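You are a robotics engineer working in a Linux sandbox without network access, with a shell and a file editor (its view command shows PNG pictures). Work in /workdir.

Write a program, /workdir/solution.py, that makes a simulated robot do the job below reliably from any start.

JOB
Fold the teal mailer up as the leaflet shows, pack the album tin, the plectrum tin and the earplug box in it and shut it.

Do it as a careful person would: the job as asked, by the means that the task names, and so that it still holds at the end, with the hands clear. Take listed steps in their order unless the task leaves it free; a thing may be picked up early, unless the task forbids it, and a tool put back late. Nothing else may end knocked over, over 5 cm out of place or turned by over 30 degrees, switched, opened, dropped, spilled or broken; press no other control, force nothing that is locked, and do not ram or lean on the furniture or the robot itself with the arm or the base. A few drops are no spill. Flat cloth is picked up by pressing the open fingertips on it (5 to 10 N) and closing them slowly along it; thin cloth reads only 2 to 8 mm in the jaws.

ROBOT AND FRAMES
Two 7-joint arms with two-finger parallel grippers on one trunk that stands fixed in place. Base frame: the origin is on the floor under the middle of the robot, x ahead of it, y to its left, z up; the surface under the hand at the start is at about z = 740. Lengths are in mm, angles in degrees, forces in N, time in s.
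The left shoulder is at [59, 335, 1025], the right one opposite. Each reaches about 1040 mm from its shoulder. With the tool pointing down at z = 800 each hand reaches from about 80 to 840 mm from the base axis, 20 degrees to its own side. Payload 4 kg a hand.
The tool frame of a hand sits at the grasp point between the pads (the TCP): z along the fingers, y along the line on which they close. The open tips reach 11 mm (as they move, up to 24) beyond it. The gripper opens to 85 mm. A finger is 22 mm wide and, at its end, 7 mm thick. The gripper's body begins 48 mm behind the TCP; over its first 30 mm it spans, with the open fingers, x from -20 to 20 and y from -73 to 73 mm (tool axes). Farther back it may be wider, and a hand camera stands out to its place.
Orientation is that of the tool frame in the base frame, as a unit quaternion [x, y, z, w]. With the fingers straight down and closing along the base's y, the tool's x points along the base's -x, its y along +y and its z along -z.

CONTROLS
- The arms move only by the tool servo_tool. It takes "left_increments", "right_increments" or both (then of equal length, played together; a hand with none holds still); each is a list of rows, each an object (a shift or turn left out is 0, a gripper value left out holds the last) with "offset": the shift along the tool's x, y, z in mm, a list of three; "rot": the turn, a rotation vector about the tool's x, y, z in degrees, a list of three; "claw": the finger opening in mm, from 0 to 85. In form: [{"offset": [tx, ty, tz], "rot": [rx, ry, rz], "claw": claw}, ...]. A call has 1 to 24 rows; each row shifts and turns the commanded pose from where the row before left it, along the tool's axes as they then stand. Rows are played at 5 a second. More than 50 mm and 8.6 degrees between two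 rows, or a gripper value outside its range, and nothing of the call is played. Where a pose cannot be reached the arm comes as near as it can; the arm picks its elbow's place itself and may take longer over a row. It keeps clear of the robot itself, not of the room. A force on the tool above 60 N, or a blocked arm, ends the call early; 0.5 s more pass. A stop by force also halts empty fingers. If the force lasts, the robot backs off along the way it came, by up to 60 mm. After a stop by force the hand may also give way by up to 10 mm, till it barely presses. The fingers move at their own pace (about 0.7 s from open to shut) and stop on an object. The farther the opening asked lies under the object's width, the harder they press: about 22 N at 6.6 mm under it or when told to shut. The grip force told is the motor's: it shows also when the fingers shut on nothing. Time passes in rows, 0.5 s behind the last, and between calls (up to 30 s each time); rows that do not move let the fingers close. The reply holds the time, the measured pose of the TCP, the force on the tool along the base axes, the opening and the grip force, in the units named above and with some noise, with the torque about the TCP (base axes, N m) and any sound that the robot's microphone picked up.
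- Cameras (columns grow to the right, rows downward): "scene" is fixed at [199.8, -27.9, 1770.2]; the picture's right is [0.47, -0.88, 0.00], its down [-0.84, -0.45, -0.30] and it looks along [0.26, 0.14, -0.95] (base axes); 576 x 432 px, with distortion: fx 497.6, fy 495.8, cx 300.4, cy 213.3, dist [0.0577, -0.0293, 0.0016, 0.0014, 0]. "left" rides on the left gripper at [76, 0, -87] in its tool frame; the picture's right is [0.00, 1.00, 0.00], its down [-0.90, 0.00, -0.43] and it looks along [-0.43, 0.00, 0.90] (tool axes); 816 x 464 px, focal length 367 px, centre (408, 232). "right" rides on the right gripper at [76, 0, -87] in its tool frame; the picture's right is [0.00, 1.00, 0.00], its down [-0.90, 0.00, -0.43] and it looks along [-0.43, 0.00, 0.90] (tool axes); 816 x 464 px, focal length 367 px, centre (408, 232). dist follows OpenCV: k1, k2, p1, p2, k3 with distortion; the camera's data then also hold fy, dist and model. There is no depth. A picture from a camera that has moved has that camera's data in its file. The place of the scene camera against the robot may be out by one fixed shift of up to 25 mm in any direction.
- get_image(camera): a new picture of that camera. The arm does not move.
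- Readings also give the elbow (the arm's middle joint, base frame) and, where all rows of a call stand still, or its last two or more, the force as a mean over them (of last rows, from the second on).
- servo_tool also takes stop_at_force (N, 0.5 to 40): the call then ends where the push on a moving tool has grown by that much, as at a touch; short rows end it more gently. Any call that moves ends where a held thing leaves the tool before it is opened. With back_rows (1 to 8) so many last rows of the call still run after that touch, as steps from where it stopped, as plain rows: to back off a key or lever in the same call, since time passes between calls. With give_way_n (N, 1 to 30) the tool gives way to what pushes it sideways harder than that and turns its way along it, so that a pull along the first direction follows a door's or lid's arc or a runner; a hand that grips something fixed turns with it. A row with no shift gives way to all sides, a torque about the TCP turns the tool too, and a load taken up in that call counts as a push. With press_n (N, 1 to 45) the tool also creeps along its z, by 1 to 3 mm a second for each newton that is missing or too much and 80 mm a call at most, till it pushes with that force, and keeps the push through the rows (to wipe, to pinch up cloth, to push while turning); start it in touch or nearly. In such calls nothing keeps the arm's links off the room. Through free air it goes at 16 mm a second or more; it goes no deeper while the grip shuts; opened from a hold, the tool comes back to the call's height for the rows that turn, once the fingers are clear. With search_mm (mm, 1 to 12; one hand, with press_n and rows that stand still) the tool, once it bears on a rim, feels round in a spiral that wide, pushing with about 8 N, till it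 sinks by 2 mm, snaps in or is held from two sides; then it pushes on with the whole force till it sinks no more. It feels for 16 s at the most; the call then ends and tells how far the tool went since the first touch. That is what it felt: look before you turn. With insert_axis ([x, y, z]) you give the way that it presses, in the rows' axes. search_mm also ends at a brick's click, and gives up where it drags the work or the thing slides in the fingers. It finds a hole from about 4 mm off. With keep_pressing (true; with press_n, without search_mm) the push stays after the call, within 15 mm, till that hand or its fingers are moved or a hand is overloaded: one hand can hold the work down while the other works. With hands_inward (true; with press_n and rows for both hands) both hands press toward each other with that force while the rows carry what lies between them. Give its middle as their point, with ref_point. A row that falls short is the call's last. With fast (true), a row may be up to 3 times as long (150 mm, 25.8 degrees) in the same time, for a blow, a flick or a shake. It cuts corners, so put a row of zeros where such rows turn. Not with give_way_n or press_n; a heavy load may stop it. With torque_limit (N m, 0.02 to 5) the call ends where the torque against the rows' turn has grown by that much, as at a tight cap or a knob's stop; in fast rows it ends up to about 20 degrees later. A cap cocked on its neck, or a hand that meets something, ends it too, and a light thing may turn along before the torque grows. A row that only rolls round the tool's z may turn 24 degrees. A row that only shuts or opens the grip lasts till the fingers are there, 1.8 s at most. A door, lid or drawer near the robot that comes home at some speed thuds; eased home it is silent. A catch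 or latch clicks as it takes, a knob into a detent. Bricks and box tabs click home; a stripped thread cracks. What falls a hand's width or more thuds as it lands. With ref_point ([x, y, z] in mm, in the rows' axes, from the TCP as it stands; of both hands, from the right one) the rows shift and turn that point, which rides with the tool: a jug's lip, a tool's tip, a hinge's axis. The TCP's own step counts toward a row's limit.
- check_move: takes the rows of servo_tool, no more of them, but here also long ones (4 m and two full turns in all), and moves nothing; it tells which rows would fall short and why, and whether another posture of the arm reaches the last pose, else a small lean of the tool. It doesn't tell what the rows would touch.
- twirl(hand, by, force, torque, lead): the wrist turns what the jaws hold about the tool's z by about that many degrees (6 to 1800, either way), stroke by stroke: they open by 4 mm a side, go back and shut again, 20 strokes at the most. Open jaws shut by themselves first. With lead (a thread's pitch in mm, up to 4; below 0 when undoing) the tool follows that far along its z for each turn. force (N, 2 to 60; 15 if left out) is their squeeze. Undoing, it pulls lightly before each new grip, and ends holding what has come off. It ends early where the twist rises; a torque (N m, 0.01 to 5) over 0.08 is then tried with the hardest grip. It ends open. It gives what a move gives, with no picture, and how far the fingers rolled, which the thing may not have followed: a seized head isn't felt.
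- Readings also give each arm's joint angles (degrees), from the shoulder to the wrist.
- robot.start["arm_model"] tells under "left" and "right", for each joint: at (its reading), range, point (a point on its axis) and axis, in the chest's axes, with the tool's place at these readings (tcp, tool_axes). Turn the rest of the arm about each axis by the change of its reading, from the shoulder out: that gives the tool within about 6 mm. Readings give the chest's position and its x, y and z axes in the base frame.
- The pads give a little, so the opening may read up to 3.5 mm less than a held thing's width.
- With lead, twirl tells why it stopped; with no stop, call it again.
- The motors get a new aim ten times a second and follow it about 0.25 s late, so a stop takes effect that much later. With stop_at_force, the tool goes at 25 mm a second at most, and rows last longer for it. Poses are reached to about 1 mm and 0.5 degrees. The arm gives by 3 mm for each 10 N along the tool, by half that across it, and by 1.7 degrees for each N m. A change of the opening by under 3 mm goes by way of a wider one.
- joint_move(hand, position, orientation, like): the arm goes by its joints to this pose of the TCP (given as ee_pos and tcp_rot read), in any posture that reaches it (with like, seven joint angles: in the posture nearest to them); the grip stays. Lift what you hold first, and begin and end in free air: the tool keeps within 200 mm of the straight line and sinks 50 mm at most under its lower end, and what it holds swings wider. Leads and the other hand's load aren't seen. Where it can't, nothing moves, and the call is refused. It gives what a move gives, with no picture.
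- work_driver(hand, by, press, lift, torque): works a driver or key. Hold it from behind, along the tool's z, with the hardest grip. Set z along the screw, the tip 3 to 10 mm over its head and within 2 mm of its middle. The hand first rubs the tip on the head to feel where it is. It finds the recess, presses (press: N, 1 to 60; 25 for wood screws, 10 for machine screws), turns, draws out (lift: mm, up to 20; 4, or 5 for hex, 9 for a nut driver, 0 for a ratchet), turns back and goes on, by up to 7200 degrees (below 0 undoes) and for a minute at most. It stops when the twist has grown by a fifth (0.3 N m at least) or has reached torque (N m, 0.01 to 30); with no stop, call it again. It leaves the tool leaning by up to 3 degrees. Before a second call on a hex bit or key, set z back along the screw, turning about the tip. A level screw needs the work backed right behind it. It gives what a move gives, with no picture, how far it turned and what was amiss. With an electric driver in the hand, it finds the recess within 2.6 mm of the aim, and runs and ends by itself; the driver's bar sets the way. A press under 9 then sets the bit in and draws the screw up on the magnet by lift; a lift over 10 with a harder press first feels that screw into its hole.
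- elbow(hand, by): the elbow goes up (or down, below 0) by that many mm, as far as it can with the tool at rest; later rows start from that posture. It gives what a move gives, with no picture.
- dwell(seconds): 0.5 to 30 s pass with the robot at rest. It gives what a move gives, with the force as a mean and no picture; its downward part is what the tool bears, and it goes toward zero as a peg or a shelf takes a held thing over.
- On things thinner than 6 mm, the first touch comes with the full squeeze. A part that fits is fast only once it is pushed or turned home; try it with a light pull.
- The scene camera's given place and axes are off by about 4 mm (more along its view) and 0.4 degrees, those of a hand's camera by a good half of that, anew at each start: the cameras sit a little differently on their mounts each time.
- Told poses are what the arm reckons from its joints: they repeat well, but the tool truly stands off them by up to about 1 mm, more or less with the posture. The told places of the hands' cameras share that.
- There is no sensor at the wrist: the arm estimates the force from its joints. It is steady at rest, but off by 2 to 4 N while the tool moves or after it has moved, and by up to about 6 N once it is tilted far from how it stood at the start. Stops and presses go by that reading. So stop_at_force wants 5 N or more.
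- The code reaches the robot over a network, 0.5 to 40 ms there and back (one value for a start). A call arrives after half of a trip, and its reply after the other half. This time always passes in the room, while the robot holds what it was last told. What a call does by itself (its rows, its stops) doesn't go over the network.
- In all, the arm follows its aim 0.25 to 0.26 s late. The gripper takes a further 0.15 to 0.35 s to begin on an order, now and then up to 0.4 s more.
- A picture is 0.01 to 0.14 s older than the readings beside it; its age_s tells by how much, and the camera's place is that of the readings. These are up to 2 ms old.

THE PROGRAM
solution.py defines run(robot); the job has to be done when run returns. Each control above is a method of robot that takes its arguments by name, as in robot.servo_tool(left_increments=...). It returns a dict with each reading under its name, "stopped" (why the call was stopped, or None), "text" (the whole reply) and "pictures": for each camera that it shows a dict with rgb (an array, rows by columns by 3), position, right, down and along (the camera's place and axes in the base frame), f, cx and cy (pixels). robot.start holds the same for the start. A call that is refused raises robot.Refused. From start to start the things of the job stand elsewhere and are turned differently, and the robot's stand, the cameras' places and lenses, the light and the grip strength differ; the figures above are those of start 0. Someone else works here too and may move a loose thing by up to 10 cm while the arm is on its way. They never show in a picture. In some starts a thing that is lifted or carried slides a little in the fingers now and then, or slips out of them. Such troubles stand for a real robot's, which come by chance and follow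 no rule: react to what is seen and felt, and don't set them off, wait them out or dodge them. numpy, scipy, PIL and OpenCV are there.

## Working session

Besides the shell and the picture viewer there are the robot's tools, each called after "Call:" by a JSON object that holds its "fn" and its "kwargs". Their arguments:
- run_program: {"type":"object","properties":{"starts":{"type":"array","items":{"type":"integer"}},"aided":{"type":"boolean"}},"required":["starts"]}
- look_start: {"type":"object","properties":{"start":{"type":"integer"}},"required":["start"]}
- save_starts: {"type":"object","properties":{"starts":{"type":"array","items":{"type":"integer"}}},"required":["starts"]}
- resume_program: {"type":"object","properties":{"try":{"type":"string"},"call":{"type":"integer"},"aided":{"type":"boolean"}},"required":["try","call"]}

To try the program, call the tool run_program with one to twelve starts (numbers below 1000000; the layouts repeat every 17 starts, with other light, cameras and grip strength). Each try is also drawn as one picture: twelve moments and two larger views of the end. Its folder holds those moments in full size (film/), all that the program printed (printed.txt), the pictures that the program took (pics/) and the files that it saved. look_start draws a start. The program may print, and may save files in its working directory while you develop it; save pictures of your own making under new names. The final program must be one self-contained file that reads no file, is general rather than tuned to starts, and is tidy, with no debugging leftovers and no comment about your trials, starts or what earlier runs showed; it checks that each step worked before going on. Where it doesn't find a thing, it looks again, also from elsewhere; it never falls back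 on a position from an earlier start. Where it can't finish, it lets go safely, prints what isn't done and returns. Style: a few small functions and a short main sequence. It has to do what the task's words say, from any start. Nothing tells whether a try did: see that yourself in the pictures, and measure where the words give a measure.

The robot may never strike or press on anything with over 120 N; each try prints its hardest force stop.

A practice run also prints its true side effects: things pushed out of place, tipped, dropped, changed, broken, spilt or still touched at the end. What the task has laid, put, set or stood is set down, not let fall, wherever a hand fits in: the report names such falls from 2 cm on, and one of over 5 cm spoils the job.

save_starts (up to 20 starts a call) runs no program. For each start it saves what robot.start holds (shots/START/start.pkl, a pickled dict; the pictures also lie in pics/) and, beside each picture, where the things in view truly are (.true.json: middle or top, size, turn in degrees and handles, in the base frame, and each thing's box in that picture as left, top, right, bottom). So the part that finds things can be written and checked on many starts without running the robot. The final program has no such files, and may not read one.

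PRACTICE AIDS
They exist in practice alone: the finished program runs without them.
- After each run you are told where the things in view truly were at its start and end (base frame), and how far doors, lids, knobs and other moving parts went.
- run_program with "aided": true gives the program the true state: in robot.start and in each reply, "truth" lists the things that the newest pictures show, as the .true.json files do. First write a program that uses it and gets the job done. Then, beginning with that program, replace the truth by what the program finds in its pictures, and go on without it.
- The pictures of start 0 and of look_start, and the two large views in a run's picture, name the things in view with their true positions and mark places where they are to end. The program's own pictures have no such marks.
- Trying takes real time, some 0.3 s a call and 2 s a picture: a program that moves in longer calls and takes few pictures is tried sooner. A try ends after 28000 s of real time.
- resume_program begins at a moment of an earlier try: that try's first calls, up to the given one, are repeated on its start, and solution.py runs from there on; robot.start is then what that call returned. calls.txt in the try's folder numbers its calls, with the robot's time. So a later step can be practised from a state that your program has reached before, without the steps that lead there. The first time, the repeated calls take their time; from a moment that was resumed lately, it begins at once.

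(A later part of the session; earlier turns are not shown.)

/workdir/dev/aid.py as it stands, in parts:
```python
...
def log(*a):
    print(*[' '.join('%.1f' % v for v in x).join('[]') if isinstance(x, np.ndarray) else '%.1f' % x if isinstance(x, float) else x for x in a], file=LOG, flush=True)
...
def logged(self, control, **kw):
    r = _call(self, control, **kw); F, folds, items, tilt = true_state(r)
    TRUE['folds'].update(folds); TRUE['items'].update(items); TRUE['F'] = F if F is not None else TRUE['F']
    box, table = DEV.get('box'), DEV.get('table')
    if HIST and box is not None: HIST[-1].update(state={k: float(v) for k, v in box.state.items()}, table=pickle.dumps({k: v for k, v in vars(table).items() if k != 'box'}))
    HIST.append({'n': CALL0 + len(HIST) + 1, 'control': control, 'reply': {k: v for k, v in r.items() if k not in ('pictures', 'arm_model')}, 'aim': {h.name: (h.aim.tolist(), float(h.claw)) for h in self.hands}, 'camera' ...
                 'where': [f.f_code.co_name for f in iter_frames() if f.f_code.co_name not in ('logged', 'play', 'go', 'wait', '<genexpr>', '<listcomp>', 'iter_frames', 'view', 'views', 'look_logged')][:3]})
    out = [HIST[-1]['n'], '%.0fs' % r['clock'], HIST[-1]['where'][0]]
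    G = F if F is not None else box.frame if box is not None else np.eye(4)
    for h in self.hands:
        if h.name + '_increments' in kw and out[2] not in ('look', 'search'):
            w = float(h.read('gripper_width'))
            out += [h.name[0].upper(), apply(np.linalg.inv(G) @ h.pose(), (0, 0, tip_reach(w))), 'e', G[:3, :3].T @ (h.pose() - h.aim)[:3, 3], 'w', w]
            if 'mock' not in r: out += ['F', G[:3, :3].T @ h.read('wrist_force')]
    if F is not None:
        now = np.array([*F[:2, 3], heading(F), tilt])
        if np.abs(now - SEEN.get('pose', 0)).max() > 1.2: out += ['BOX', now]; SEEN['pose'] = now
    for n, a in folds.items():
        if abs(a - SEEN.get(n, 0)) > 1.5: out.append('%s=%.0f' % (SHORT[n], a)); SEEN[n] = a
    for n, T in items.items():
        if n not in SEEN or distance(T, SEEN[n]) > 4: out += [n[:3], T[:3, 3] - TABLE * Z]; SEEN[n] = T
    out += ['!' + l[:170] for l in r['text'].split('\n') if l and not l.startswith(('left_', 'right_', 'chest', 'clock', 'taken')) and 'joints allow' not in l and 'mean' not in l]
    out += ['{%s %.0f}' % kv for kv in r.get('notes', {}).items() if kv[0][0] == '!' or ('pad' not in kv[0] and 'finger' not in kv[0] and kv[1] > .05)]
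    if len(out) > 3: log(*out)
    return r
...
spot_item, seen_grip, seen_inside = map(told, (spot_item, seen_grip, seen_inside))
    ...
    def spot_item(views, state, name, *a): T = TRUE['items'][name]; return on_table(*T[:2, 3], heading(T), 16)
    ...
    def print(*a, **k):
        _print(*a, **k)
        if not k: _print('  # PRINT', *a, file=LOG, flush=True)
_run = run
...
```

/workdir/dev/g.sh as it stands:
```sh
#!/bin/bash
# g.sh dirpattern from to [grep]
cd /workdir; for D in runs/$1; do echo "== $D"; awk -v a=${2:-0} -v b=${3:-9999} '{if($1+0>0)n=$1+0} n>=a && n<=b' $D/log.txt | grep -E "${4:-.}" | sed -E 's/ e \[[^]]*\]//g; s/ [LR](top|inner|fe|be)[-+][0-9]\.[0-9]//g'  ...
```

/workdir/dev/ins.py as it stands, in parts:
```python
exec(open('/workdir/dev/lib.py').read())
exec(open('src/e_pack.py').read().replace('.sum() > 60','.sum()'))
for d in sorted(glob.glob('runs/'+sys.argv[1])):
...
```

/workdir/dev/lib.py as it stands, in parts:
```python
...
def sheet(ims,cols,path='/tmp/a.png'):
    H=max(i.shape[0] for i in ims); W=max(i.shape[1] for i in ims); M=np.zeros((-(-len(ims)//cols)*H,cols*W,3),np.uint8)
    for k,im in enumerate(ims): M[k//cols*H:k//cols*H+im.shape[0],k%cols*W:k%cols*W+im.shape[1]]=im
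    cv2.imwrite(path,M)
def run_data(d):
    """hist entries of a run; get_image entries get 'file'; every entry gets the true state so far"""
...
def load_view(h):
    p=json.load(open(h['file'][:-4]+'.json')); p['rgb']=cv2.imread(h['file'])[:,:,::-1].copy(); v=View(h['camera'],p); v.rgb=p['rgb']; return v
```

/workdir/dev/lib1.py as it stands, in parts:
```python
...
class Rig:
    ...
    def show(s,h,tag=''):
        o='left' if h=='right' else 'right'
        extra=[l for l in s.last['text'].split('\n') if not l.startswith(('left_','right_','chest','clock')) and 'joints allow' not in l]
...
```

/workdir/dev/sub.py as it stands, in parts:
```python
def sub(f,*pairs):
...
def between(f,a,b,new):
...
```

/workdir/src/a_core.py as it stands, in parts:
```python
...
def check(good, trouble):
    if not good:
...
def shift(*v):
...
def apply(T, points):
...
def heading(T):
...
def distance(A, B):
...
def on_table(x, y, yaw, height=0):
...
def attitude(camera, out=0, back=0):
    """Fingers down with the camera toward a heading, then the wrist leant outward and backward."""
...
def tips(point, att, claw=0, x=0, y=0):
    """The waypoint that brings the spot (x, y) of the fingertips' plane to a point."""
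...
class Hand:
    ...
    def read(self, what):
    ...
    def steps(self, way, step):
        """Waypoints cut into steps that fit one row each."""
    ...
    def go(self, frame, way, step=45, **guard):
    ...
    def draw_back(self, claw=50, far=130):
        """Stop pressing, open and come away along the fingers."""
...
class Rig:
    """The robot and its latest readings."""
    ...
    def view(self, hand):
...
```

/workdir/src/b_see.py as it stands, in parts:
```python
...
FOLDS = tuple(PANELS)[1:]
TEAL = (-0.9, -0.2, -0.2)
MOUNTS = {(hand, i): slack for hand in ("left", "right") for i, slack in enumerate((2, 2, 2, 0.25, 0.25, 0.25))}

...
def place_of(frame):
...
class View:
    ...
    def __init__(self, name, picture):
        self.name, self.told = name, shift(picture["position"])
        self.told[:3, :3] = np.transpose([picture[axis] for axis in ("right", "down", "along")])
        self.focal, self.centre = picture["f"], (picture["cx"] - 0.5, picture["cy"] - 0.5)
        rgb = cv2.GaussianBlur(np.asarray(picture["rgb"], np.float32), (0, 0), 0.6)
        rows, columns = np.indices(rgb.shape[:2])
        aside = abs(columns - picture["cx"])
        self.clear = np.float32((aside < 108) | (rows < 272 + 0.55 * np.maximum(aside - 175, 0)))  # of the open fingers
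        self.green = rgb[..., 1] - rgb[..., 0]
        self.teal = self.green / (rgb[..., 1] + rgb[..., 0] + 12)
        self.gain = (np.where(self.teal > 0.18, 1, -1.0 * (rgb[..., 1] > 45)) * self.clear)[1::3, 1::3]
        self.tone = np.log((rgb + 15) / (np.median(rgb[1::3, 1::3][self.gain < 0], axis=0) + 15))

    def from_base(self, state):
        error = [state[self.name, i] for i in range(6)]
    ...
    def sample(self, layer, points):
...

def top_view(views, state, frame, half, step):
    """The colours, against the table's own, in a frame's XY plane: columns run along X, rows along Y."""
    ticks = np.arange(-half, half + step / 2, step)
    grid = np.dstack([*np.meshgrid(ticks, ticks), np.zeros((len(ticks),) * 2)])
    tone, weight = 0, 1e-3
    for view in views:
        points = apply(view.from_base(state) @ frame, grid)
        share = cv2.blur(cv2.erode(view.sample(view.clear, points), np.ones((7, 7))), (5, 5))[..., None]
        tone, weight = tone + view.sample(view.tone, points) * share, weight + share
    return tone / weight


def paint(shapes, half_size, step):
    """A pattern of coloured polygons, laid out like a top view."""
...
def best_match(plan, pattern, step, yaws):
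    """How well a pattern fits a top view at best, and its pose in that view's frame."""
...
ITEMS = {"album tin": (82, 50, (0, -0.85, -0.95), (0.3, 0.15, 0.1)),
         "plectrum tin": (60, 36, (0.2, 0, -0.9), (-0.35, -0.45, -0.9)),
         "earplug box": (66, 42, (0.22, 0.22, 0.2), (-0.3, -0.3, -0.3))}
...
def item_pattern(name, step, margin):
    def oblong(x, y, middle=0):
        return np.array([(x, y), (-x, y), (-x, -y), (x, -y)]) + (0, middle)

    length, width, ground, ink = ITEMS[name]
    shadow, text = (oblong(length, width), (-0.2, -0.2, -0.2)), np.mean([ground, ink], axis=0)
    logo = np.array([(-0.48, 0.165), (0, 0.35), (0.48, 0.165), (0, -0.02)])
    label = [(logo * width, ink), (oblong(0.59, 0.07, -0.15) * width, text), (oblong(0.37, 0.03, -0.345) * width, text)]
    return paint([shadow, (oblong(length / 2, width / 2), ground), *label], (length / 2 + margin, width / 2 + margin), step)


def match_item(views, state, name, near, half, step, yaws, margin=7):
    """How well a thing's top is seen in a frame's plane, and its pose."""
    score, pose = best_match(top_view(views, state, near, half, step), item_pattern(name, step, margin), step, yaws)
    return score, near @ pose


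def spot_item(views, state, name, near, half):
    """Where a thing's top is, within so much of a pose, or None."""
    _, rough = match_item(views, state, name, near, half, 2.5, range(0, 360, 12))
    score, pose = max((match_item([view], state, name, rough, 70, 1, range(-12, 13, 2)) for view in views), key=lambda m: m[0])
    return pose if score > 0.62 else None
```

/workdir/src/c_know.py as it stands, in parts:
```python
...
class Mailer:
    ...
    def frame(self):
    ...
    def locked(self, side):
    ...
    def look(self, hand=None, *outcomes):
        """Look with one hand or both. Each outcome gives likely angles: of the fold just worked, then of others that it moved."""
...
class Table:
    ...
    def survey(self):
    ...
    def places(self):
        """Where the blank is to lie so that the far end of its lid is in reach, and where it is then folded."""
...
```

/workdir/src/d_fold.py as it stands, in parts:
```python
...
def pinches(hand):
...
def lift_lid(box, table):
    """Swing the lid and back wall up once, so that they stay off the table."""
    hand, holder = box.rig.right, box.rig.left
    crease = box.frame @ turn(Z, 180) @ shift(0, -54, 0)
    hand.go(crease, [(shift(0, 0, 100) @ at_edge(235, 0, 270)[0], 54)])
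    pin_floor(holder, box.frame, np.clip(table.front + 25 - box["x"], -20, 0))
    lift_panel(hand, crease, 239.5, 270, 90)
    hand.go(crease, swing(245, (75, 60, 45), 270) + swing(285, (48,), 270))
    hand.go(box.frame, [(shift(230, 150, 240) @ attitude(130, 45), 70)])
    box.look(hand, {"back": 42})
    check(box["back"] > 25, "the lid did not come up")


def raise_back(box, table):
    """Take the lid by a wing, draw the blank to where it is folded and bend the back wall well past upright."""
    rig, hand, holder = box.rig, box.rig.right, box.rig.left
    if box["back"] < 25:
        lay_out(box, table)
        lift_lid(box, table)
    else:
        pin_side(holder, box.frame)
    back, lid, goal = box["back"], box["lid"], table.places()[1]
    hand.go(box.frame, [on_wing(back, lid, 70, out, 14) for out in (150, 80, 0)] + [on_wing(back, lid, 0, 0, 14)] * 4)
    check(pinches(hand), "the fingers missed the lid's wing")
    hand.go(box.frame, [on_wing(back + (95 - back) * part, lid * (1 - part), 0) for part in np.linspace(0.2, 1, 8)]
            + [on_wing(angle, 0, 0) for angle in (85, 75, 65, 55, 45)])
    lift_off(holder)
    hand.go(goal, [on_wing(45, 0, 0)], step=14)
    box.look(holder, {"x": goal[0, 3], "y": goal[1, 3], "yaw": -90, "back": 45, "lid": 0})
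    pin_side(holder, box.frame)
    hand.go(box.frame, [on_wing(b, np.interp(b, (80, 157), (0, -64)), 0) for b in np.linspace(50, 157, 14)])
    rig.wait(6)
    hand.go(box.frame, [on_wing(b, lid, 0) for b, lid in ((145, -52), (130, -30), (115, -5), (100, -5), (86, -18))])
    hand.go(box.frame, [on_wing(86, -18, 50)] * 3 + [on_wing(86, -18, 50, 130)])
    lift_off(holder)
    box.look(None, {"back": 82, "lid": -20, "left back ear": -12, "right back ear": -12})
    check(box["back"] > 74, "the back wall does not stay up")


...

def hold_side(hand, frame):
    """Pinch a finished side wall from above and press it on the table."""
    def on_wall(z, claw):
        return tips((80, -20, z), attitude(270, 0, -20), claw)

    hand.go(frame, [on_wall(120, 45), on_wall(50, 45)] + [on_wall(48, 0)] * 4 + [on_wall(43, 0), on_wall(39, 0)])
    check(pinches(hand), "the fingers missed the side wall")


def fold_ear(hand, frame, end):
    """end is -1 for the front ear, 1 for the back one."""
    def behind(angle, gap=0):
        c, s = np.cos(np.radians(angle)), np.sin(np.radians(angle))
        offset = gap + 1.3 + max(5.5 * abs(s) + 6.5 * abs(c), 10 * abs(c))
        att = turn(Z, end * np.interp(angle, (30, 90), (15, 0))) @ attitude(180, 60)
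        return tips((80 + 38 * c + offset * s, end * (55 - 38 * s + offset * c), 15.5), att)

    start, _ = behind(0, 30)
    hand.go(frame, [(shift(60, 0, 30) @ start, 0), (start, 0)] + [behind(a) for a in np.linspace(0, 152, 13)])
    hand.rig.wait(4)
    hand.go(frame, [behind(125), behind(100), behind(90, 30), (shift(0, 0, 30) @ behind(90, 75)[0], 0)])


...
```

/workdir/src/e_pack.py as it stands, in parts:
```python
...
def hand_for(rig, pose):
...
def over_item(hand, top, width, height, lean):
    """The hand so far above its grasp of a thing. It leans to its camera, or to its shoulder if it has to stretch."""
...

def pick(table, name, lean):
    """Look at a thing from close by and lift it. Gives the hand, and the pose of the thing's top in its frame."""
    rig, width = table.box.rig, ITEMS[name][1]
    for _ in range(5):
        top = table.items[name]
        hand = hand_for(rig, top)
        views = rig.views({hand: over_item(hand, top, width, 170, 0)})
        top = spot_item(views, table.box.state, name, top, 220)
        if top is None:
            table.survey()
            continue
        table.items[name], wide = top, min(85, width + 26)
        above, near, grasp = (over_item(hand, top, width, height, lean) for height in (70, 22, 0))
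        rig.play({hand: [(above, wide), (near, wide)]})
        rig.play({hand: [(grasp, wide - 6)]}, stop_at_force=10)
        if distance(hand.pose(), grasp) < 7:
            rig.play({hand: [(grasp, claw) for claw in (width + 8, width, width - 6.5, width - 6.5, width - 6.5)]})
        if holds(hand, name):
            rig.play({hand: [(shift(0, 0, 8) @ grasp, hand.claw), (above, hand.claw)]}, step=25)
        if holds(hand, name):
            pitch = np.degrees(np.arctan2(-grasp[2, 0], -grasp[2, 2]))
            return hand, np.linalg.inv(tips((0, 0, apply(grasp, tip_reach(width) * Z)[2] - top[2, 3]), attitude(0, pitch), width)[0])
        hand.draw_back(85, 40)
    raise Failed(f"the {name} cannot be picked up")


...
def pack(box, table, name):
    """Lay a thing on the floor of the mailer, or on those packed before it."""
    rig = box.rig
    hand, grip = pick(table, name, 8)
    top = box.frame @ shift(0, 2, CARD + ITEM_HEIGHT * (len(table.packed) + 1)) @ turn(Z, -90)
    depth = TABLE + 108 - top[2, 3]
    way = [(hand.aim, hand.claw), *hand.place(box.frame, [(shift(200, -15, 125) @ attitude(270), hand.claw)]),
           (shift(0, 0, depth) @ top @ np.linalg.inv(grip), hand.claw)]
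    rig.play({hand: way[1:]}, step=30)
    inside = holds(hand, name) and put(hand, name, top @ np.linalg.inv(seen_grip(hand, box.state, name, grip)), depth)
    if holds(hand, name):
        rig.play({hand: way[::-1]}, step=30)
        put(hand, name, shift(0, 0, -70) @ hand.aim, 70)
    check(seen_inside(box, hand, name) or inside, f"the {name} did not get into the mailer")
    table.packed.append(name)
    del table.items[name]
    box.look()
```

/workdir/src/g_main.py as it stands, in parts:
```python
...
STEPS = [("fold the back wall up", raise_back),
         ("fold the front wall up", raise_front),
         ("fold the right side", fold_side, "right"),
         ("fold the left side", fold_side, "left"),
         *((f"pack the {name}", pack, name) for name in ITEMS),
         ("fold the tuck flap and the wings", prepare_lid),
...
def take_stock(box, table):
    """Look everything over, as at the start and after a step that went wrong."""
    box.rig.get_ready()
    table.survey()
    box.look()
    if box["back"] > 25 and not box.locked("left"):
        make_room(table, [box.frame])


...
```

View /tmp/a.png

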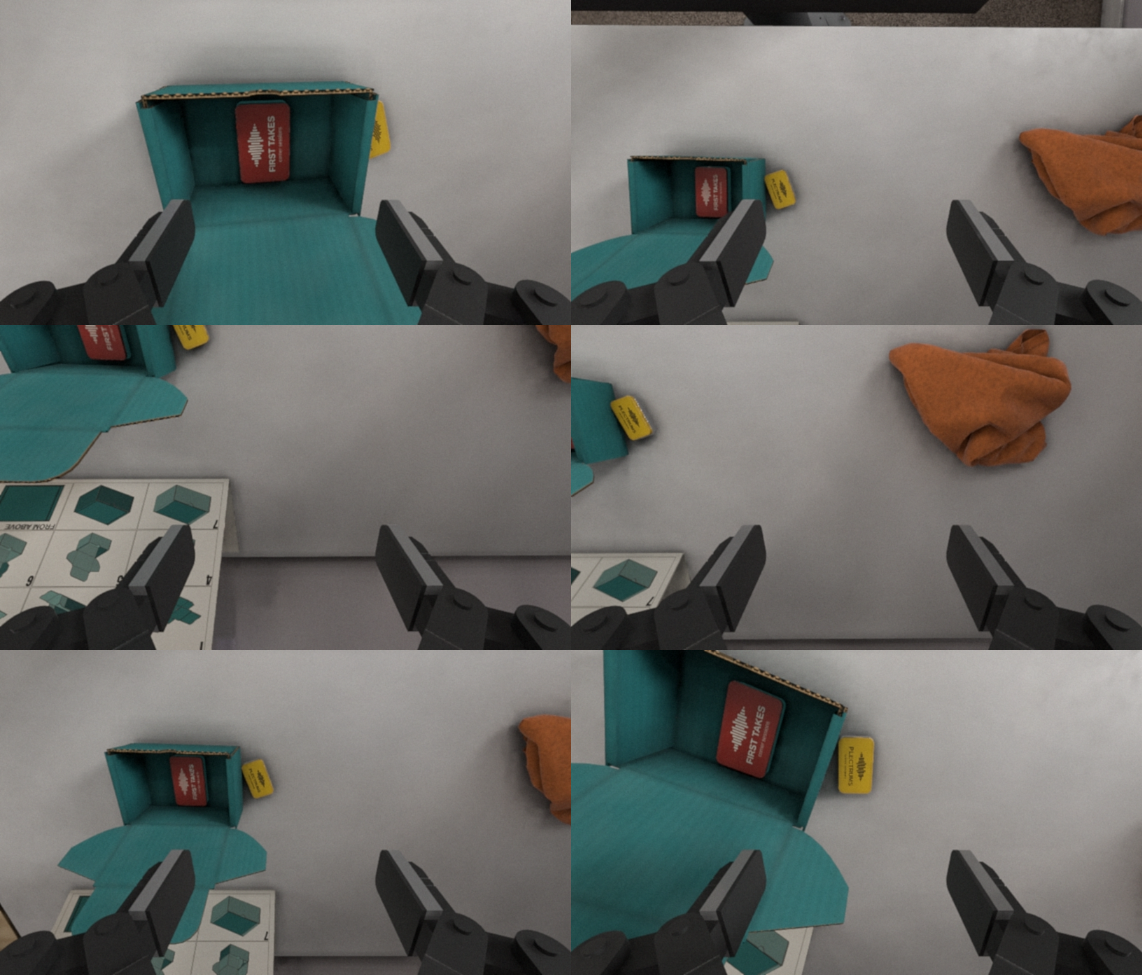

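```bash
cd /workdir && cat dev/sub.py dev/build.py; cat > /tmp/e.py <<'E'
exec(open('dev/sub.py').read())
sub('src/b_see.py',
'''        self.tone = np.log((rgb + 15) / (np.median(rgb[1::3, 1::3][self.gain < 0], axis=0) + 15))
''','''        self.tone = np.log((rgb + 15) / (np.median(rgb[1::3, 1::3][self.gain < 0], axis=0) + 15))
        self.without_teal = np.where(self.teal[..., None] > 0.12, np.float32(SHADOW), self.tone)
''',
'''TEAL = (-0.9, -0.2, -0.2)
''','''TEAL, SHADOW = (-0.9, -0.2, -0.2), (-0.2, -0.2, -0.2)
''',
'def top_view(views, state, frame, half, step):','def top_view(views, state, frame, half, step, layer="tone"):',
'tone + view.sample(view.tone, points) * share','tone + view.sample(getattr(view, layer), points) * share',
'(oblong(length, width), (-0.2, -0.2, -0.2))','(oblong(length, width), SHADOW)',
'''    score, pose = best_match(top_view(views, state, near, half, step), item_pattern(name, step, margin), step, yaws)
''','''    plan = top_view(views, state, near, half, step, "without_teal")
    score, pose = best_match(plan, item_pattern(name, step, margin), step, yaws)
''')
sub('src/d_fold.py','''    box.look(hand, {"back": 42})
    check(box["back"] > 25, "the lid''','''    box.look(hand, {"back": 27, "lid": 12})
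    check(box["back"] > 18, "the lid''','if box["back"] < 25:','if box["back"] <= 18:')
sub('src/g_main.py','box["back"] > 25','box["back"] > 18')
E
python3 /tmp/e.py; cat > /tmp/v.py <<'E'
exec(open('dev/lib.py').read())
H=run_data('038_start15')
S=[h for h in H if 'file' in h and 238<=h['n']<=252]; V=[load_view(h) for h in S]; st=S[0]['state']
for k in (2,4,6,8):
  for name in ('plectrum tin','earplug box'):
    s,rough=match_item(V[:k],st,name,on_table(540,50,0,16),700,2.5,range(0,360,12))
    print(k,name,round(s,2),rough[:2,3].round(),[round(match_item([v],st,name,rough,70,1,range(-12,13,2))[0],2) for v in V[:k]])
E
python3 /tmp/v.py
```

```text
def sub(f,*pairs):
    f='/workdir/'+f; s=open(f).read()
    for a,b in zip(pairs[::2],pairs[1::2]):
        assert s.count(a)==1,(f,a,s.count(a)); s=s.replace(a,b)
    open(f,'w').write(s)
def between(f,a,b,new):
    f='/workdir/'+f; s=open(f).read(); i=s.index(a); j=s.index(b,i) if b else len(s); open(f,'w').write(s[:i]+new+s[j:])
"""build.py main.py [try call] : solution.py = src parts + aid + dev main"""
import sys,glob,pickle,os
os.chdir('/workdir')
def source(main):
    return ''.join(open(f).read() for f in sorted(glob.glob('src/*.py')))+open('dev/aid.py').read()+open(main).read()
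if __name__=='__main__':
    s=source(sys.argv[1])
    if len(sys.argv)>2:
        d=(glob.glob('runs/'+sys.argv[2]) or glob.glob('runs/%03d_*'%int(sys.argv[2])))[0]; n=int(sys.argv[3]); h=next(h for h in pickle.load(open(d+'/hist.pkl','rb')) if h['n']==n)
        s+='\nCALL0=%d\nRESUME=%r\n'%(n,{k:h[k] for k in ('aim','state','table')}); print(os.path.basename(d),n)
    open('solution.py','w').write(s); compile(s,'s','exec')
2 plectrum tin 0.5 [476. 120.] [0.53, 0.06]
2 earplug box 0.78 [ 387. -378.] [0.0, 0.84]
4 plectrum tin 0.6 [477. 118.] [0.53, 0.06, 0.28, 0.02]
4 earplug box 0.78 [ 387. -378.] [0.0, 0.84, 0.0, 0.0]
6 plectrum tin 0.75 [477. 118.] [0.53, 0.06, 0.28, 0.02, 0.66, 0.0]
6 earplug box 0.86 [ 387. -378.] [0.0, 0.84, 0.0, 0.0, 0.0, 0.84]
8 plectrum tin 0.75 [477. 118.] [0.53, 0.06, 0.28, 0.02, 0.66, 0.0, 0.65, 0.1]
8 earplug box 0.85 [ 387. -378.] [0.0, 0.84, 0.0, 0.0, 0.0, 0.84, 0.0, 0.84]
```

```bash
cd /workdir && for s in 0 7 8; do n=$(grep -n 'PRINT Could' runs/038_start$s/log.txt | cut -d: -f1); echo "=== $s"; sed -n "$((n-11)),$((n))p" runs/038_start$s/log.txt | cut -c1-230; done
```

```text
=== 0
118 282s set_upright R [61.5 -65.7 47.9] e [-0.3 -1.3 2.9] w 0.0 F [2.1 -5.2 0.5] BOX [484.3 -0.6 -89.4 1.0] front=93
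119 284s set_upright Lbe=-3
120 286s set_upright R [159.6 -88.8 47.0] e [-1.2 1.5 2.0] w 0.0 F [-0.0 -1.9 0.4]
121 288s look BOX [482.9 -0.1 -90.0 0.0] front=88
  # met 0.85 place [483.3 1.4 -90.2] front:88 back:89 err [0.5 1.5 -0.2] Lbe-8.5
125 295s pry R [247.0 1.6 1.7] e [5.0 0.2 1.8] w 54.4 F [10.6 -2.5 3.0] BOX [482.3 1.9 -90.7 0.0] Lbe=-1
126 297s pry R [239.0 6.4 9.5] e [-0.5 2.0 1.9] w 54.4 F [0.2 0.4 0.2]
127 299s lift_panel R [100.5 3.4 134.1] e [-0.4 1.4 1.6] w 54.4 F [1.2 -0.1 0.6]
128 302s raise_side R [37.8 3.3 67.4] e [-0.7 2.0 1.3] w 54.4 F [0.2 0.2 0.9]
130 306s raise_side R [234.1 4.5 174.8] e [-0.4 0.8 1.2] w 62.4 F [0.7 0.9 -0.6]
  # met 0.84 place [482.4 4.4 -90.9] Rtop:-5 front:88 back:89 err [0.2 2.2 0.1] Lbe-11.6
  # PRINT Could not fold the right side: the right wall did not come up.
=== 7
  # met 0.81 place [487.7 4.4 -92.0] front:87 back:89 err [0.6 -0.6 -0.0]
268 620s shut_lid L [-149.9 1.3 274.3] e [-0.5 0.5 1.4] w 66.4 F [-0.3 -0.9 -0.1]
269 621s shut_lid L [-150.1 1.4 273.8] e [-0.7 0.5 0.9] w 66.4 F [-0.9 -1.3 0.7]
270 622s shut_lid L [1.0 71.7 216.1] e [0.3 1.4 3.5] w 66.4 F [-0.8 -0.3 0.6]
271 630s shut_lid L [0.2 -14.3 116.2] e [-0.5 3.7 24.5] w 45.1 F [-0.7 -1.0 1.5] flap=115 lid=44 !stopped in row 22 (left hand): the held thing left the tool; the commanded pose is now the measured one
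272 631s shut_lid L [0.5 -18.2 110.6] e [-0.6 10.3 28.9] w 43.1 F [-0.9 -2.3 1.6] R [77.4 -7.4 85.0] e [-1.0 -0.3 10.6] w 50.1 F [0.9 -0.5 1.7] lid=49 Rinner=91 !stopped in row 2 (left hand): the held thing left the tool; the comm
273 632s shut_lid L [0.6 -24.3 99.0] e [-0.1 8.8 16.7] w 47.9 F [-1.3 -2.1 -0.1] R [75.3 -8.9 85.2] e [-1.9 -0.0 10.7] w 50.1 F [0.9 -1.0 3.4] BOX [491.0 3.9 -93.7 0.0] Rtop=90 flap=104 lid=60 alb [494.0 4.0 11.0] ple [498.0 3.0 2
274 634s shut_lid L [0.9 -26.8 135.3] e [0.3 0.4 0.0] w 75.9 F [-0.7 -1.5 -1.7] flap=84 lid=43
275 638s shut_lid L [-149.6 -7.0 266.4] e [0.6 0.9 0.6] w 75.9 F [-0.6 -0.3 0.2] lid=32 flap=67
276 640s lift_off R [82.6 -8.3 155.2] e [-0.4 -0.3 -0.7] w 85.1 F [-0.6 0.2 -1.3] BOX [490.1 1.6 -93.6 0.0]
  # met 0.77 place [490.4 3.3 -93.5] lid:30 flap:68 front:87 back:89 err [0.5 1.6 0.1]
  # PRINT Could not shut the lid: the lid does not stay shut.
=== 8
83 191s pin_floor L [-30.5 4.4 5.5] e [-1.1 -0.8 12.5] w 0.0 F [-4.0 -9.7 24.6]
84 193s pry R [-1.9 -138.3 1.8] e [-0.6 -4.7 2.1] w 53.8 F [0.3 -6.2 2.9] BOX [522.3 3.4 -93.0 0.0] back=82
85 194s pry R [0.7 -130.1 9.9] e [-0.2 -0.2 2.4] w 53.8 F [-0.3 1.5 0.6]
86 198s lift_panel R [-0.7 -90.2 51.2] e [-0.6 -1.2 2.3] w 53.8 F [0.2 1.6 0.4]
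87 199s raise_front R [-1.1 -143.0 15.4] e [-1.0 -0.2 1.9] w 53.8 F [0.4 0.7 1.0]
88 200s lift_off L [-31.2 4.1 103.7] e [-1.3 -0.4 0.8] w 0.0 F [2.9 -1.3 -1.2]
89 205s pin_side L [-179.8 -0.7 11.6] e [-0.7 -0.0 14.4] w 60.8 F [-1.6 -3.6 28.2]
90 209s raise_front R [-0.2 -14.2 22.6] e [-0.3 -0.6 1.7] w 53.8 F [-0.1 0.3 1.1]
92 217s raise_front R [-0.0 -135.8 100.4] e [-0.1 -1.1 2.1] w 69.8 F [0.7 1.6 0.8]
93 220s lift_off L [-186.6 -2.6 72.0] e [-0.9 -0.8 0.9] w 85.0 F [3.0 -1.8 -1.1]
  # met 0.86 place [522.8 3.1 -93.1] back:81 err [0.2 -0.5 -0.0]
  # PRINT Could not fold the front wall up: the front wall does not stay up.
```

```bash
cd /workdir && cat > /tmp/e.py <<'E'
exec(open('dev/sub.py').read())
between('src/d_fold.py','def hold_side(','def fold_ear(','''def on_side(z, claw):
    return tips((80, -20, z), attitude(270, 0, -20), claw)


def hold_side(hand, frame):
    """Pinch a finished side wall from above and press it on the table."""
    hand.go(frame, [on_side(120, 45), on_side(50, 45)] + [on_side(48, 0)] * 4 + [on_side(43, 0), on_side(39, 0)])
    check(pinches(hand), "the fingers missed the side wall")


def draw_box(box, goal):
    """Draw the folded mailer along the table by a side wall."""
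    hand = box.rig.left if goal[1, 3] > box["y"] else box.rig.right
    box.look()
    hold_side(hand, box.frame)
    hand.go(box.frame, [on_side(48, 0)])
    hand.go(goal, [on_side(48, 0)], step=8)
    hand.draw_back()
    box.look(None, place_of(goal))


''')
between('src/e_pack.py','def pick(','        above, near, grasp','''def stand_clear(box, top):
    """Draw the folded mailer away from a thing that lies too near it to be picked up. Tells whether it had to."""
    x, y, _ = apply(np.linalg.inv(box.frame), top[:3, 3])
    if crowded := box.locked("left") and abs(x) < 190 and -170 < y < 230:
        draw_box(box, on_table(box["x"], box["y"] + np.sign(x) * min(215 - abs(x), 130), -90))
    return crowded


def pick(table, name, lean):
    """Look at a thing from close by and lift it. Gives the hand, and the pose of the thing's top in its frame."""
    rig, width = table.box.rig, ITEMS[name][1]
    for _ in range(5):
        top = table.items[name]
        hand = hand_for(rig, top)
        views = rig.views({hand: over_item(hand, top, width, 170, 0)})
        top = spot_item(views, table.box.state, name, top, 220)
        if top is None:
            table.survey()
            continue
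        table.items[name], wide = top, min(85, width + 26)
        if stand_clear(table.box, top):
            continue
''')
sub('src/e_pack.py','''    del table.items[name]
    box.look()
''','''    del table.items[name]
    box.look()
    if distance(box.frame, home := table.places()[1]) > 45:
        draw_box(box, home)
''')
sub('src/b_see.py','score > 0.62','score > 0.58')
E
python3 /tmp/e.py; cat > dev/chaos.py <<'E'

# practice drops: open the fingers on the way to the box
_play = Rig.play
def chaos_play(self, ways, step=45, **guard):
    if DROPS and sys._getframe(1).f_code.co_name == 'pack' and len(next(iter(ways.values()))) == 2:
        at = DROPS.pop(0)
        if at is not None:
            (hand, way), = ways.items(); inv = np.linalg.inv(DEV['box'].frame); steps = hand.steps(way, step)
            k = int(np.argmin([abs(abs((inv @ T)[0, 3]) - at) for T, _ in steps])); off = hand.sign * (at - abs((inv @ steps[k][0])[0, 3]))
            log('  # DROP', at)
            return _play(self, {hand: [(shift(DEV['box'].frame[:3, 0] * off * min(1, i / 5)) @ T, c + 25 * (i >= k)) for i, (T, c) in enumerate(steps)]}, 49)
    return _play(self, ways, step, **guard)
Rig.play = chaos_play
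E
sed -i "s/('logged', 'play',/('logged', 'chaos_play', 'play',/" dev/aid.py
cat dev/chaos.py > dev/m5.py; cat >> dev/m5.py <<'E'
DROPS = [135, 120, 110, 100, 125, 112, 102, 94, 120, 110, 100, 90]
def main(robot):
    STEPS[:] = STEPS[4:]; _run(robot)
E
dev/g.sh 038_start15 203 210 | cut -c1-150
```

```text
== runs/038_start15
203 472s draw_back L [-79.3 -10.9 102.5] w 30.3 F [-0.7 -0.1 -0.8]
204 475s roll_side L [-76.5 -10.5 140.7] w 0.0 F [0.7 0.7 -0.3] Ltop=91
205 478s draw_back R [81.1 -67.1 172.0] w 50.4 F [0.5 0.0 -1.1] BOX [478.8 3.3 -91.7 0.0] Linner=89
  # met 0.90 place [479.3 3.7 -91.7] Lwall:91 Ltop:85 Linner:85 front:86 back:91 err [0.3 0.6 -0.3]
209 488s pick L [-271.2 174.3 183.1] w 85.2 F [1.0 0.1 -0.3]
  # spot_item album tin first 0.86 best 0.87 [661.5 270.0] err [1.5 1.0 0.0]
```

```bash
cd /workdir && grep -n 'stand_clear\|draw_box' src/*.py && tail -4 dev/m5.py && python3 dev/build.py dev/m5.py 038_start15 208
```

```text
src/d_fold.py:139:def draw_box(box, goal):
src/e_pack.py:23:def stand_clear(box, top):
src/e_pack.py:27:        draw_box(box, on_table(box["x"], box["y"] + np.sign(x) * min(215 - abs(x), 130), -90))
src/e_pack.py:43:        if stand_clear(table.box, top):
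src/e_pack.py:117:        draw_box(box, home)
Rig.play = chaos_play
DROPS = [135, 120, 110, 100, 125, 112, 102, 94, 120, 110, 100, 90]
def main(robot):
    STEPS[:] = STEPS[4:]; _run(robot)
038_start15 208
```

Call:
{"fn": "resume_program", "kwargs": {"try": "038_start15", "call": 208, "aided": true}}

```text
start 15: the program ran to its end; ended at 748 s after 143 calls; force stops 0; side effects: album tin was dropped, not set down; album tin was let fall 10 cm into its place; picture: runs/039_start15/film.png
truly, at the start (base frame, mm): teal mailer middle [357.0, 23.0, 741.0], turned -118.0 degrees; album tin middle [610.0, 171.0, 748.0], turned -84.0 degrees; teal mailer inside top [361.0, 21.0, 743.0], turned -118.0 degrees; plectrum tin middle [311.0, 308.0, 748.0], turned 51.0 degrees; earplug box middle [395.0, -360.0, 748.0], turned 48.0 degrees; teal mailer left inner wall middle [450.0, 196.0, 741.0], turned to 0.0 degrees (shut 90.0, open 0.0); teal mailer right lid wing middle [467.0, -147.0, 741.0], turned to 0.0 degrees (shut 90.0, open 0.0); teal mailer left wall top middle [432.0, 162.0, 741.0], turned to 0.0 degrees (shut 90.0, open 0.0); teal mailer tuck flap middle [588.0, -100.0, 741.0], turned to -0.0 degrees (shut 90.0, open 0.0); teal mailer lid middle [514.0, -60.0, 741.0], turned to -0.0 degrees (shut 90.0, open 0.0); teal mailer right back ear middle [386.0, -110.0, 741.0], turned to 0.0 degrees (shut 90.0, open 0.0); teal mailer left outer wall middle [413.0, 128.0, 741.0], turned to -0.0 degrees (shut 90.0, open 0.0); teal mailer back wall middle [437.0, -19.0, 741.0], turned to -0.0 degrees (shut 90.0, open 0.0); teal mailer left back ear middle [484.0, 73.0, 741.0], turned to 0.0 degrees (shut 90.0, open 0.0); teal mailer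 left front ear middle [329.0, 156.0, 741.0], turned to -0.0 degrees (shut 90.0, open 0.0); teal mailer left lid wing middle [560.0, 26.0, 741.0], turned to 0.0 degrees (shut 90.0, open 0.0)
truly, at the end (base frame, mm): teal mailer middle [480.0, -202.0, 741.0], turned -90.0 degrees; album tin middle [489.0, -20.0, 748.0], turned -162.0 degrees; teal mailer inside top [484.0, -202.0, 743.0], turned -90.0 degrees; plectrum tin middle [311.0, 308.0, 748.0], turned 51.0 degrees; earplug box middle [390.0, -380.0, 748.0], turned 179.0 degrees; teal mailer tuck flap middle [573.0, -201.0, 943.0], turned to 0.9 degrees (shut 90.0, open 0.0); teal mailer lid middle [549.0, -201.0, 863.0], turned to -18.2 degrees (shut 90.0, open 0.0); teal mailer left lid wing middle [548.0, -103.0, 862.0], turned to 0.0 degrees (shut 90.0, open 0.0); teal mailer left wall top middle [480.0, -121.0, 812.0], turned to 90.8 degrees (shut 90.0, open 0.0); teal mailer right lid wing middle [550.0, -299.0, 862.0], turned to -1.0 degrees (shut 90.0, open 0.0); teal mailer right wall top middle [481.0, -282.0, 813.0], turned to 88.0 degrees (shut 90.0, open 0.0); teal mailer front wall middle [424.0, -202.0, 777.0], turned to 86.1 degrees (shut 90.0, open 0.0); teal mailer left front ear middle [448.0, -122.0, 777.0], turned to 89.5 degrees (shut 90.0, open 0.0); teal mailer left inner wall middle [480.0, -125.0, 777.0], turned to 88.7 degrees (shut 90.0, open 0.0); teal mailer left outer wall middle [480.0, -118.0, 777.0], turned to 89.6 degrees (shut 90.0, open 0.0); teal mailer back wall middle [534.0, -201.0, 777.0], turned to 91.0 degrees (shut 90.0, open 0.0)
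truly, parts that move: teal mailer left inner wall turns from 90 (shut) to 0 (open) degrees: 0 at the start, 0 to 108.8 on the way, 88.7 at the end; teal mailer right lid wing turns from 90 (shut) to 0 (open) degrees: 0 at the start, -2 to 13.5 on the way, -1 at the end; teal mailer left wall top turns from 90 (shut) to 0 (open) degrees: 0 at the start, -1 to 98.8 on the way, 90.8 at the end; teal mailer tuck flap turns from 90 (shut) to 0 (open) degrees: -0 at the start, -0 to 5.5 on the way, 0.9 at the end; teal mailer lid turns from 90 (shut) to 0 (open) degrees: -0 at the start, -54 to 33.6 on the way, -18.2 at the end; teal mailer right back ear turns from 90 (shut) to 0 (open) degrees: 0 at the start, -28.1 to 153 on the way, 89.5 at the end; teal mailer left outer wall turns from 90 (shut) to 0 (open) degrees: -0 at the start, -1.2 to 90.3 on the way, 89.6 at the end; teal mailer back wall turns from 90 (shut) to 0 (open) degrees: -0 at the start, -0 to 91.1 on the way, 91 at the end
Could not pack the album tin: the album tin did not get into the mailer.
Could not pack the album tin: the album tin did not get into the mailer.
Could not pack the album tin: the album tin did not get into the mailer.
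Could not pack the album tin: not everything was found on the table.
Could not pack the album tin: not everything was found on the table.
Could not pack the album tin: not everything was found on the table.
Could not pack the album tin: not everything was found on the table.
Not done: pack the album tin, pack the plectrum tin, pack the earplug box, fold the tuck flap and the wings, shut the lid.
```

```bash
cd /workdir && W=170 dev/g.sh 039_start15 0 310 'PRINT|DROP|spot_item alb|!|draw_box|alb \[' | head -50; cat > /tmp/v.py <<'E'
exec(open('dev/lib.py').read())
H=run_data('039_start15')
S=[h for h in H if 'file' in h and h['where'][0]=='search'][-8:]
sheet([cv2.resize(cv2.imread(h['file']),None,fx=.7,fy=.7) for h in (S[0],S[1],S[6],S[7])],2)
E
python3 /tmp/v.py
```

```text
== runs/039_start15
209 485s pick L [-271.6 173.9 183.8] w 85.2 F [-0.1 0.3 -0.8] BOX [478.8 3.3 -91.6 0.0] Ltop=91 Lbe=90 lid=-18 Lwall=90 Linner=89 Rtop=89 Lfe=90 Rfe=90 alb [660.0 269.0 8
  # spot_item album tin first 0.87 best 0.88 [661.0 271.0] err [1.0 2.0 0.0]
214 493s pick L [-273.6 175.0 74.0] w 50.1 F [1.1 0.4 -1.5] alb [660.0 272.0 78.0]
  # DROP 135
215 496s pack L [7.6 2.4 100.5] w 69.3 F [0.4 0.4 -0.1] front=86 Rinner=91 Rwall=90 Rbe=90 alb [478.0 120.0 8.0] !heard: thud
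  # PRINT Could not pack the album tin: the album tin did not get into the mailer.
  # spot_item album tin first 0.67 best 0.53 [479.0 121.0] err [1.0 1.0 3.0]
  # spot_item album tin first 0.76 best 0.74 [479.0 121.0] err [1.0 1.0 -1.0]
  # spot_item album tin first 0.67 best 0.69 [479.0 120.0] err [1.0 0.0 1.0]
240 543s draw_box R [80.1 -19.8 47.1] w 9.6 F [0.7 -0.1 -1.3]
241 546s draw_box R [79.9 -20.0 46.9] w 9.6 F [-0.6 -0.4 0.2] BOX [478.9 -94.9 -90.1 0.0]
  # spot_item album tin first 0.85 best 0.89 [480.0 121.5] err [2.0 1.5 1.0]
251 567s pick L [-217.4 0.1 73.7] w 50.1 F [0.3 0.8 -1.1] alb [479.0 123.0 78.0]
  # DROP 120
252 569s pack L [-13.9 0.4 98.6] w 69.3 F [-0.1 1.2 -0.4] BOX [479.8 -101.1 -89.8 0.0] alb [509.0 10.0 8.0]
  # PRINT Could not pack the album tin: the album tin did not get into the mailer.
  # spot_item album tin first 0.74 best 0.56 [512.5 11.7] err [3.5 1.7 2.0]
  # spot_item album tin first 0.73 best 0.56 [512.5 11.7] err [3.5 1.7 2.0]
  # spot_item album tin first 0.80 best 0.85 [508.5 11.5] err [-0.5 1.5 0.0]
  # spot_item album tin first 0.83 best 0.85 [509.5 11.5] err [0.5 1.5 0.0]
280 623s draw_box R [79.9 -20.6 48.2] w 9.6 F [0.9 0.5 1.4] BOX [479.9 -99.5 -89.7 0.0]
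281 626s draw_box R [80.0 -20.6 48.2] w 9.6 F [-1.6 -0.3 2.5] BOX [480.1 -201.5 -89.5 0.0]
  # spot_item album tin first 0.87 best 0.88 [509.5 10.5] err [0.5 0.5 0.0]
291 647s pick L [-210.6 29.5 74.5] w 50.1 F [0.2 -0.1 -0.8] alb [509.0 10.0 79.0]
  # DROP 110
292 650s pack L [1.4 1.3 99.7] w 69.3 F [0.4 0.2 -0.4] BOX [480.3 -201.6 -89.7 0.0] alb [489.0 -20.0 8.0]
  # PRINT Could not pack the album tin: the album tin did not get into the mailer.
295 653s draw_back L [0.0 -19.6 191.7] w 85.2 F [0.1 -0.0 -0.5] !left hand out of reach, approached as far as the arm can: row 6 (row 6: joint 4 at its end (1 is at the s
  # spot_item album tin first 0.40 best 0.40 [529.3 686.9] err [40.3 706.9 80.0]
  # spot_item album tin first 0.28 best 0.27 [826.5 -473.5] err [337.5 -453.5 -18.0]
  # spot_item album tin first 0.28 best 0.27 [826.5 -473.5] err [337.5 -453.5 -18.0]
  # PRINT Could not pack the album tin: not everything was found on the table.
  # spot_item album tin first 0.39 best 0.38 [528.4 685.3] err [39.4 705.3 80.0]
  # spot_item album tin first 0.28 best 0.23 [394.6 723.4] err [-94.4 743.4 18.0]
  # spot_item album tin first 0.28 best 0.23 [394.6 723.4] err [-94.4 743.4 18.0]
  # PRINT Could not pack the album tin: not everything was found on the table.
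  # spot_item album tin first 0.40 best 0.41 [528.4 685.8] err [39.4 705.8 80.0]
  # spot_item album tin first 0.29 best 0.23 [393.3 723.7] err [-95.7 743.7 18.0]
  # spot_item album tin first 0.29 best 0.23 [393.3 723.7] err [-95.7 743.7 18.0]
  # PRINT Could not pack the album tin: not everything was found on the table.
  # spot_item album tin first 0.39 best 0.38 [528.6 684.3] err [39.6 704.3 80.0]
  # spot_item album tin first 0.29 best 0.25 [888.0 -474.1] err [399.0 -454.1 -20.0]
  # spot_item album tin first 0.29 best 0.25 [888.0 -474.1] err [399.0 -454.1 -20.0]
  # PRINT Could not pack the album tin: not everything was found on the table.
  # PRINT Not done: pack the album tin, pack the plectrum tin, pack the earplug box, fold the tuck flap and the wings, shut the lid.
```

View /tmp/a.png

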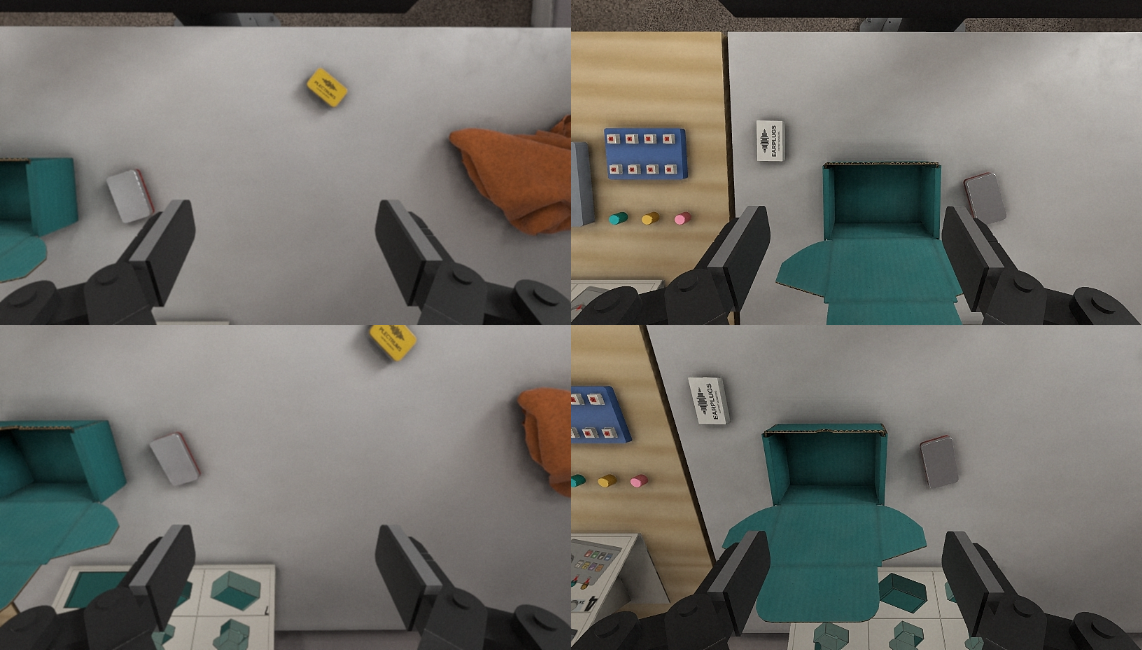

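```bash
cd /workdir && cat > /tmp/v.py <<'E'
exec(open('dev/lib.py').read())
def oblong(x, y, middle=0): return np.array([(x, y), (-x, y), (-x, -y), (x, -y)]) + (0, middle)
def edges(plan,cap):
    return np.minimum(np.linalg.norm(np.gradient(plan,axis=(0,1)),axis=(0,3))/cap,1).astype(np.float32)
def mo(views,st,name,near,half,step,yaws,cap,show=None):
    L,W=ITEMS[name][:2]
    plan=edges(top_view(views,st,near,half,step,'without_teal'),cap*step)
    pat=edges(paint([(oblong(L/2,W/2),(.25,.25,.25))],(L/2+8,W/2+8),step),cap*step)
    if show is not None: show.append(cv2.cvtColor(cv2.resize(np.uint8(plan*255),(280,280)),cv2.COLOR_GRAY2BGR))
    s,p=best_match(plan,pat,step,yaws); return s,near@p
H=run_data('039_start15')
S=[h for h in H if 'file' in h and h['where'][0]=='search'][-8:]; V=[load_view(h) for h in S]; st=S[0]['state']
T=S[-1]['items']['album tin']; print(T[:2,3],heading(T))
for cap in (.04,.08):
  ims=[]
  for name in ITEMS:
    for v in [[v] for v in V]+[V]:
        t=time.time(); s,r=mo(v,st,name,on_table(480,0,0,16),220,2.5,range(0,180,10),cap); s2,r2=mo(v,st,name,r,70,1,range(-12,13,2),cap,ims if name=='album tin' else None)
        print('%.2f/%.2f(%d,%d)'%(s,s2,*r2[:2,3]),end=' ')
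    print()
sheet(ims,5)
E
python3 /tmp/v.py
```

```text
[489. -20.] -162.0
0.42/0.35(447,-144) 0.47/0.29(494,-70) 0.26/0.12(509,77) 0.46/0.35(648,-13) 0.29/0.13(380,119) 0.45/0.36(442,-102) 0.67/0.51(487,-17) 0.64/0.48(487,-18) 0.56/0.45(487,-18) 
0.31/0.19(465,-19) 0.41/0.24(487,-80) 0.48/0.31(517,-117) 0.52/0.41(625,-20) 0.30/0.16(373,100) 0.41/0.27(480,-31) 0.37/0.20(465,-20) 0.48/0.43(632,-46) 0.39/0.19(515,-6) 
0.38/0.29(443,-136) 0.46/0.28(490,-78) 0.50/0.27(506,-8) 0.52/0.40(511,-72) 0.32/0.15(376,101) 0.47/0.29(485,-34) 0.44/0.22(467,-17) 0.50/0.40(631,-50) 0.43/0.21(510,-4) 
0.47/0.41(488,-18) 0.50/0.31(510,-85) 0.38/0.23(489,-17) 0.52/0.44(503,-135) 0.43/0.20(380,110) 0.45/0.38(441,-102) 0.67/0.58(487,-17) 0.62/0.54(486,-18) 0.56/0.47(487,-18) 
0.41/0.39(480,-28) 0.44/0.35(499,-92) 0.48/0.38(503,-71) 0.50/0.42(626,-21) 0.44/0.22(387,79) 0.44/0.25(635,-194) 0.45/0.37(465,-20) 0.48/0.43(632,-47) 0.45/0.34(464,-20) 
0.41/0.37(455,-125) 0.49/0.31(491,-78) 0.41/0.28(505,-9) 0.54/0.45(510,-72) 0.46/0.20(376,102) 0.47/0.22(380,-68) 0.41/0.33(455,-126) 0.48/0.41(631,-50) 0.41/0.21(480,-25) 
```

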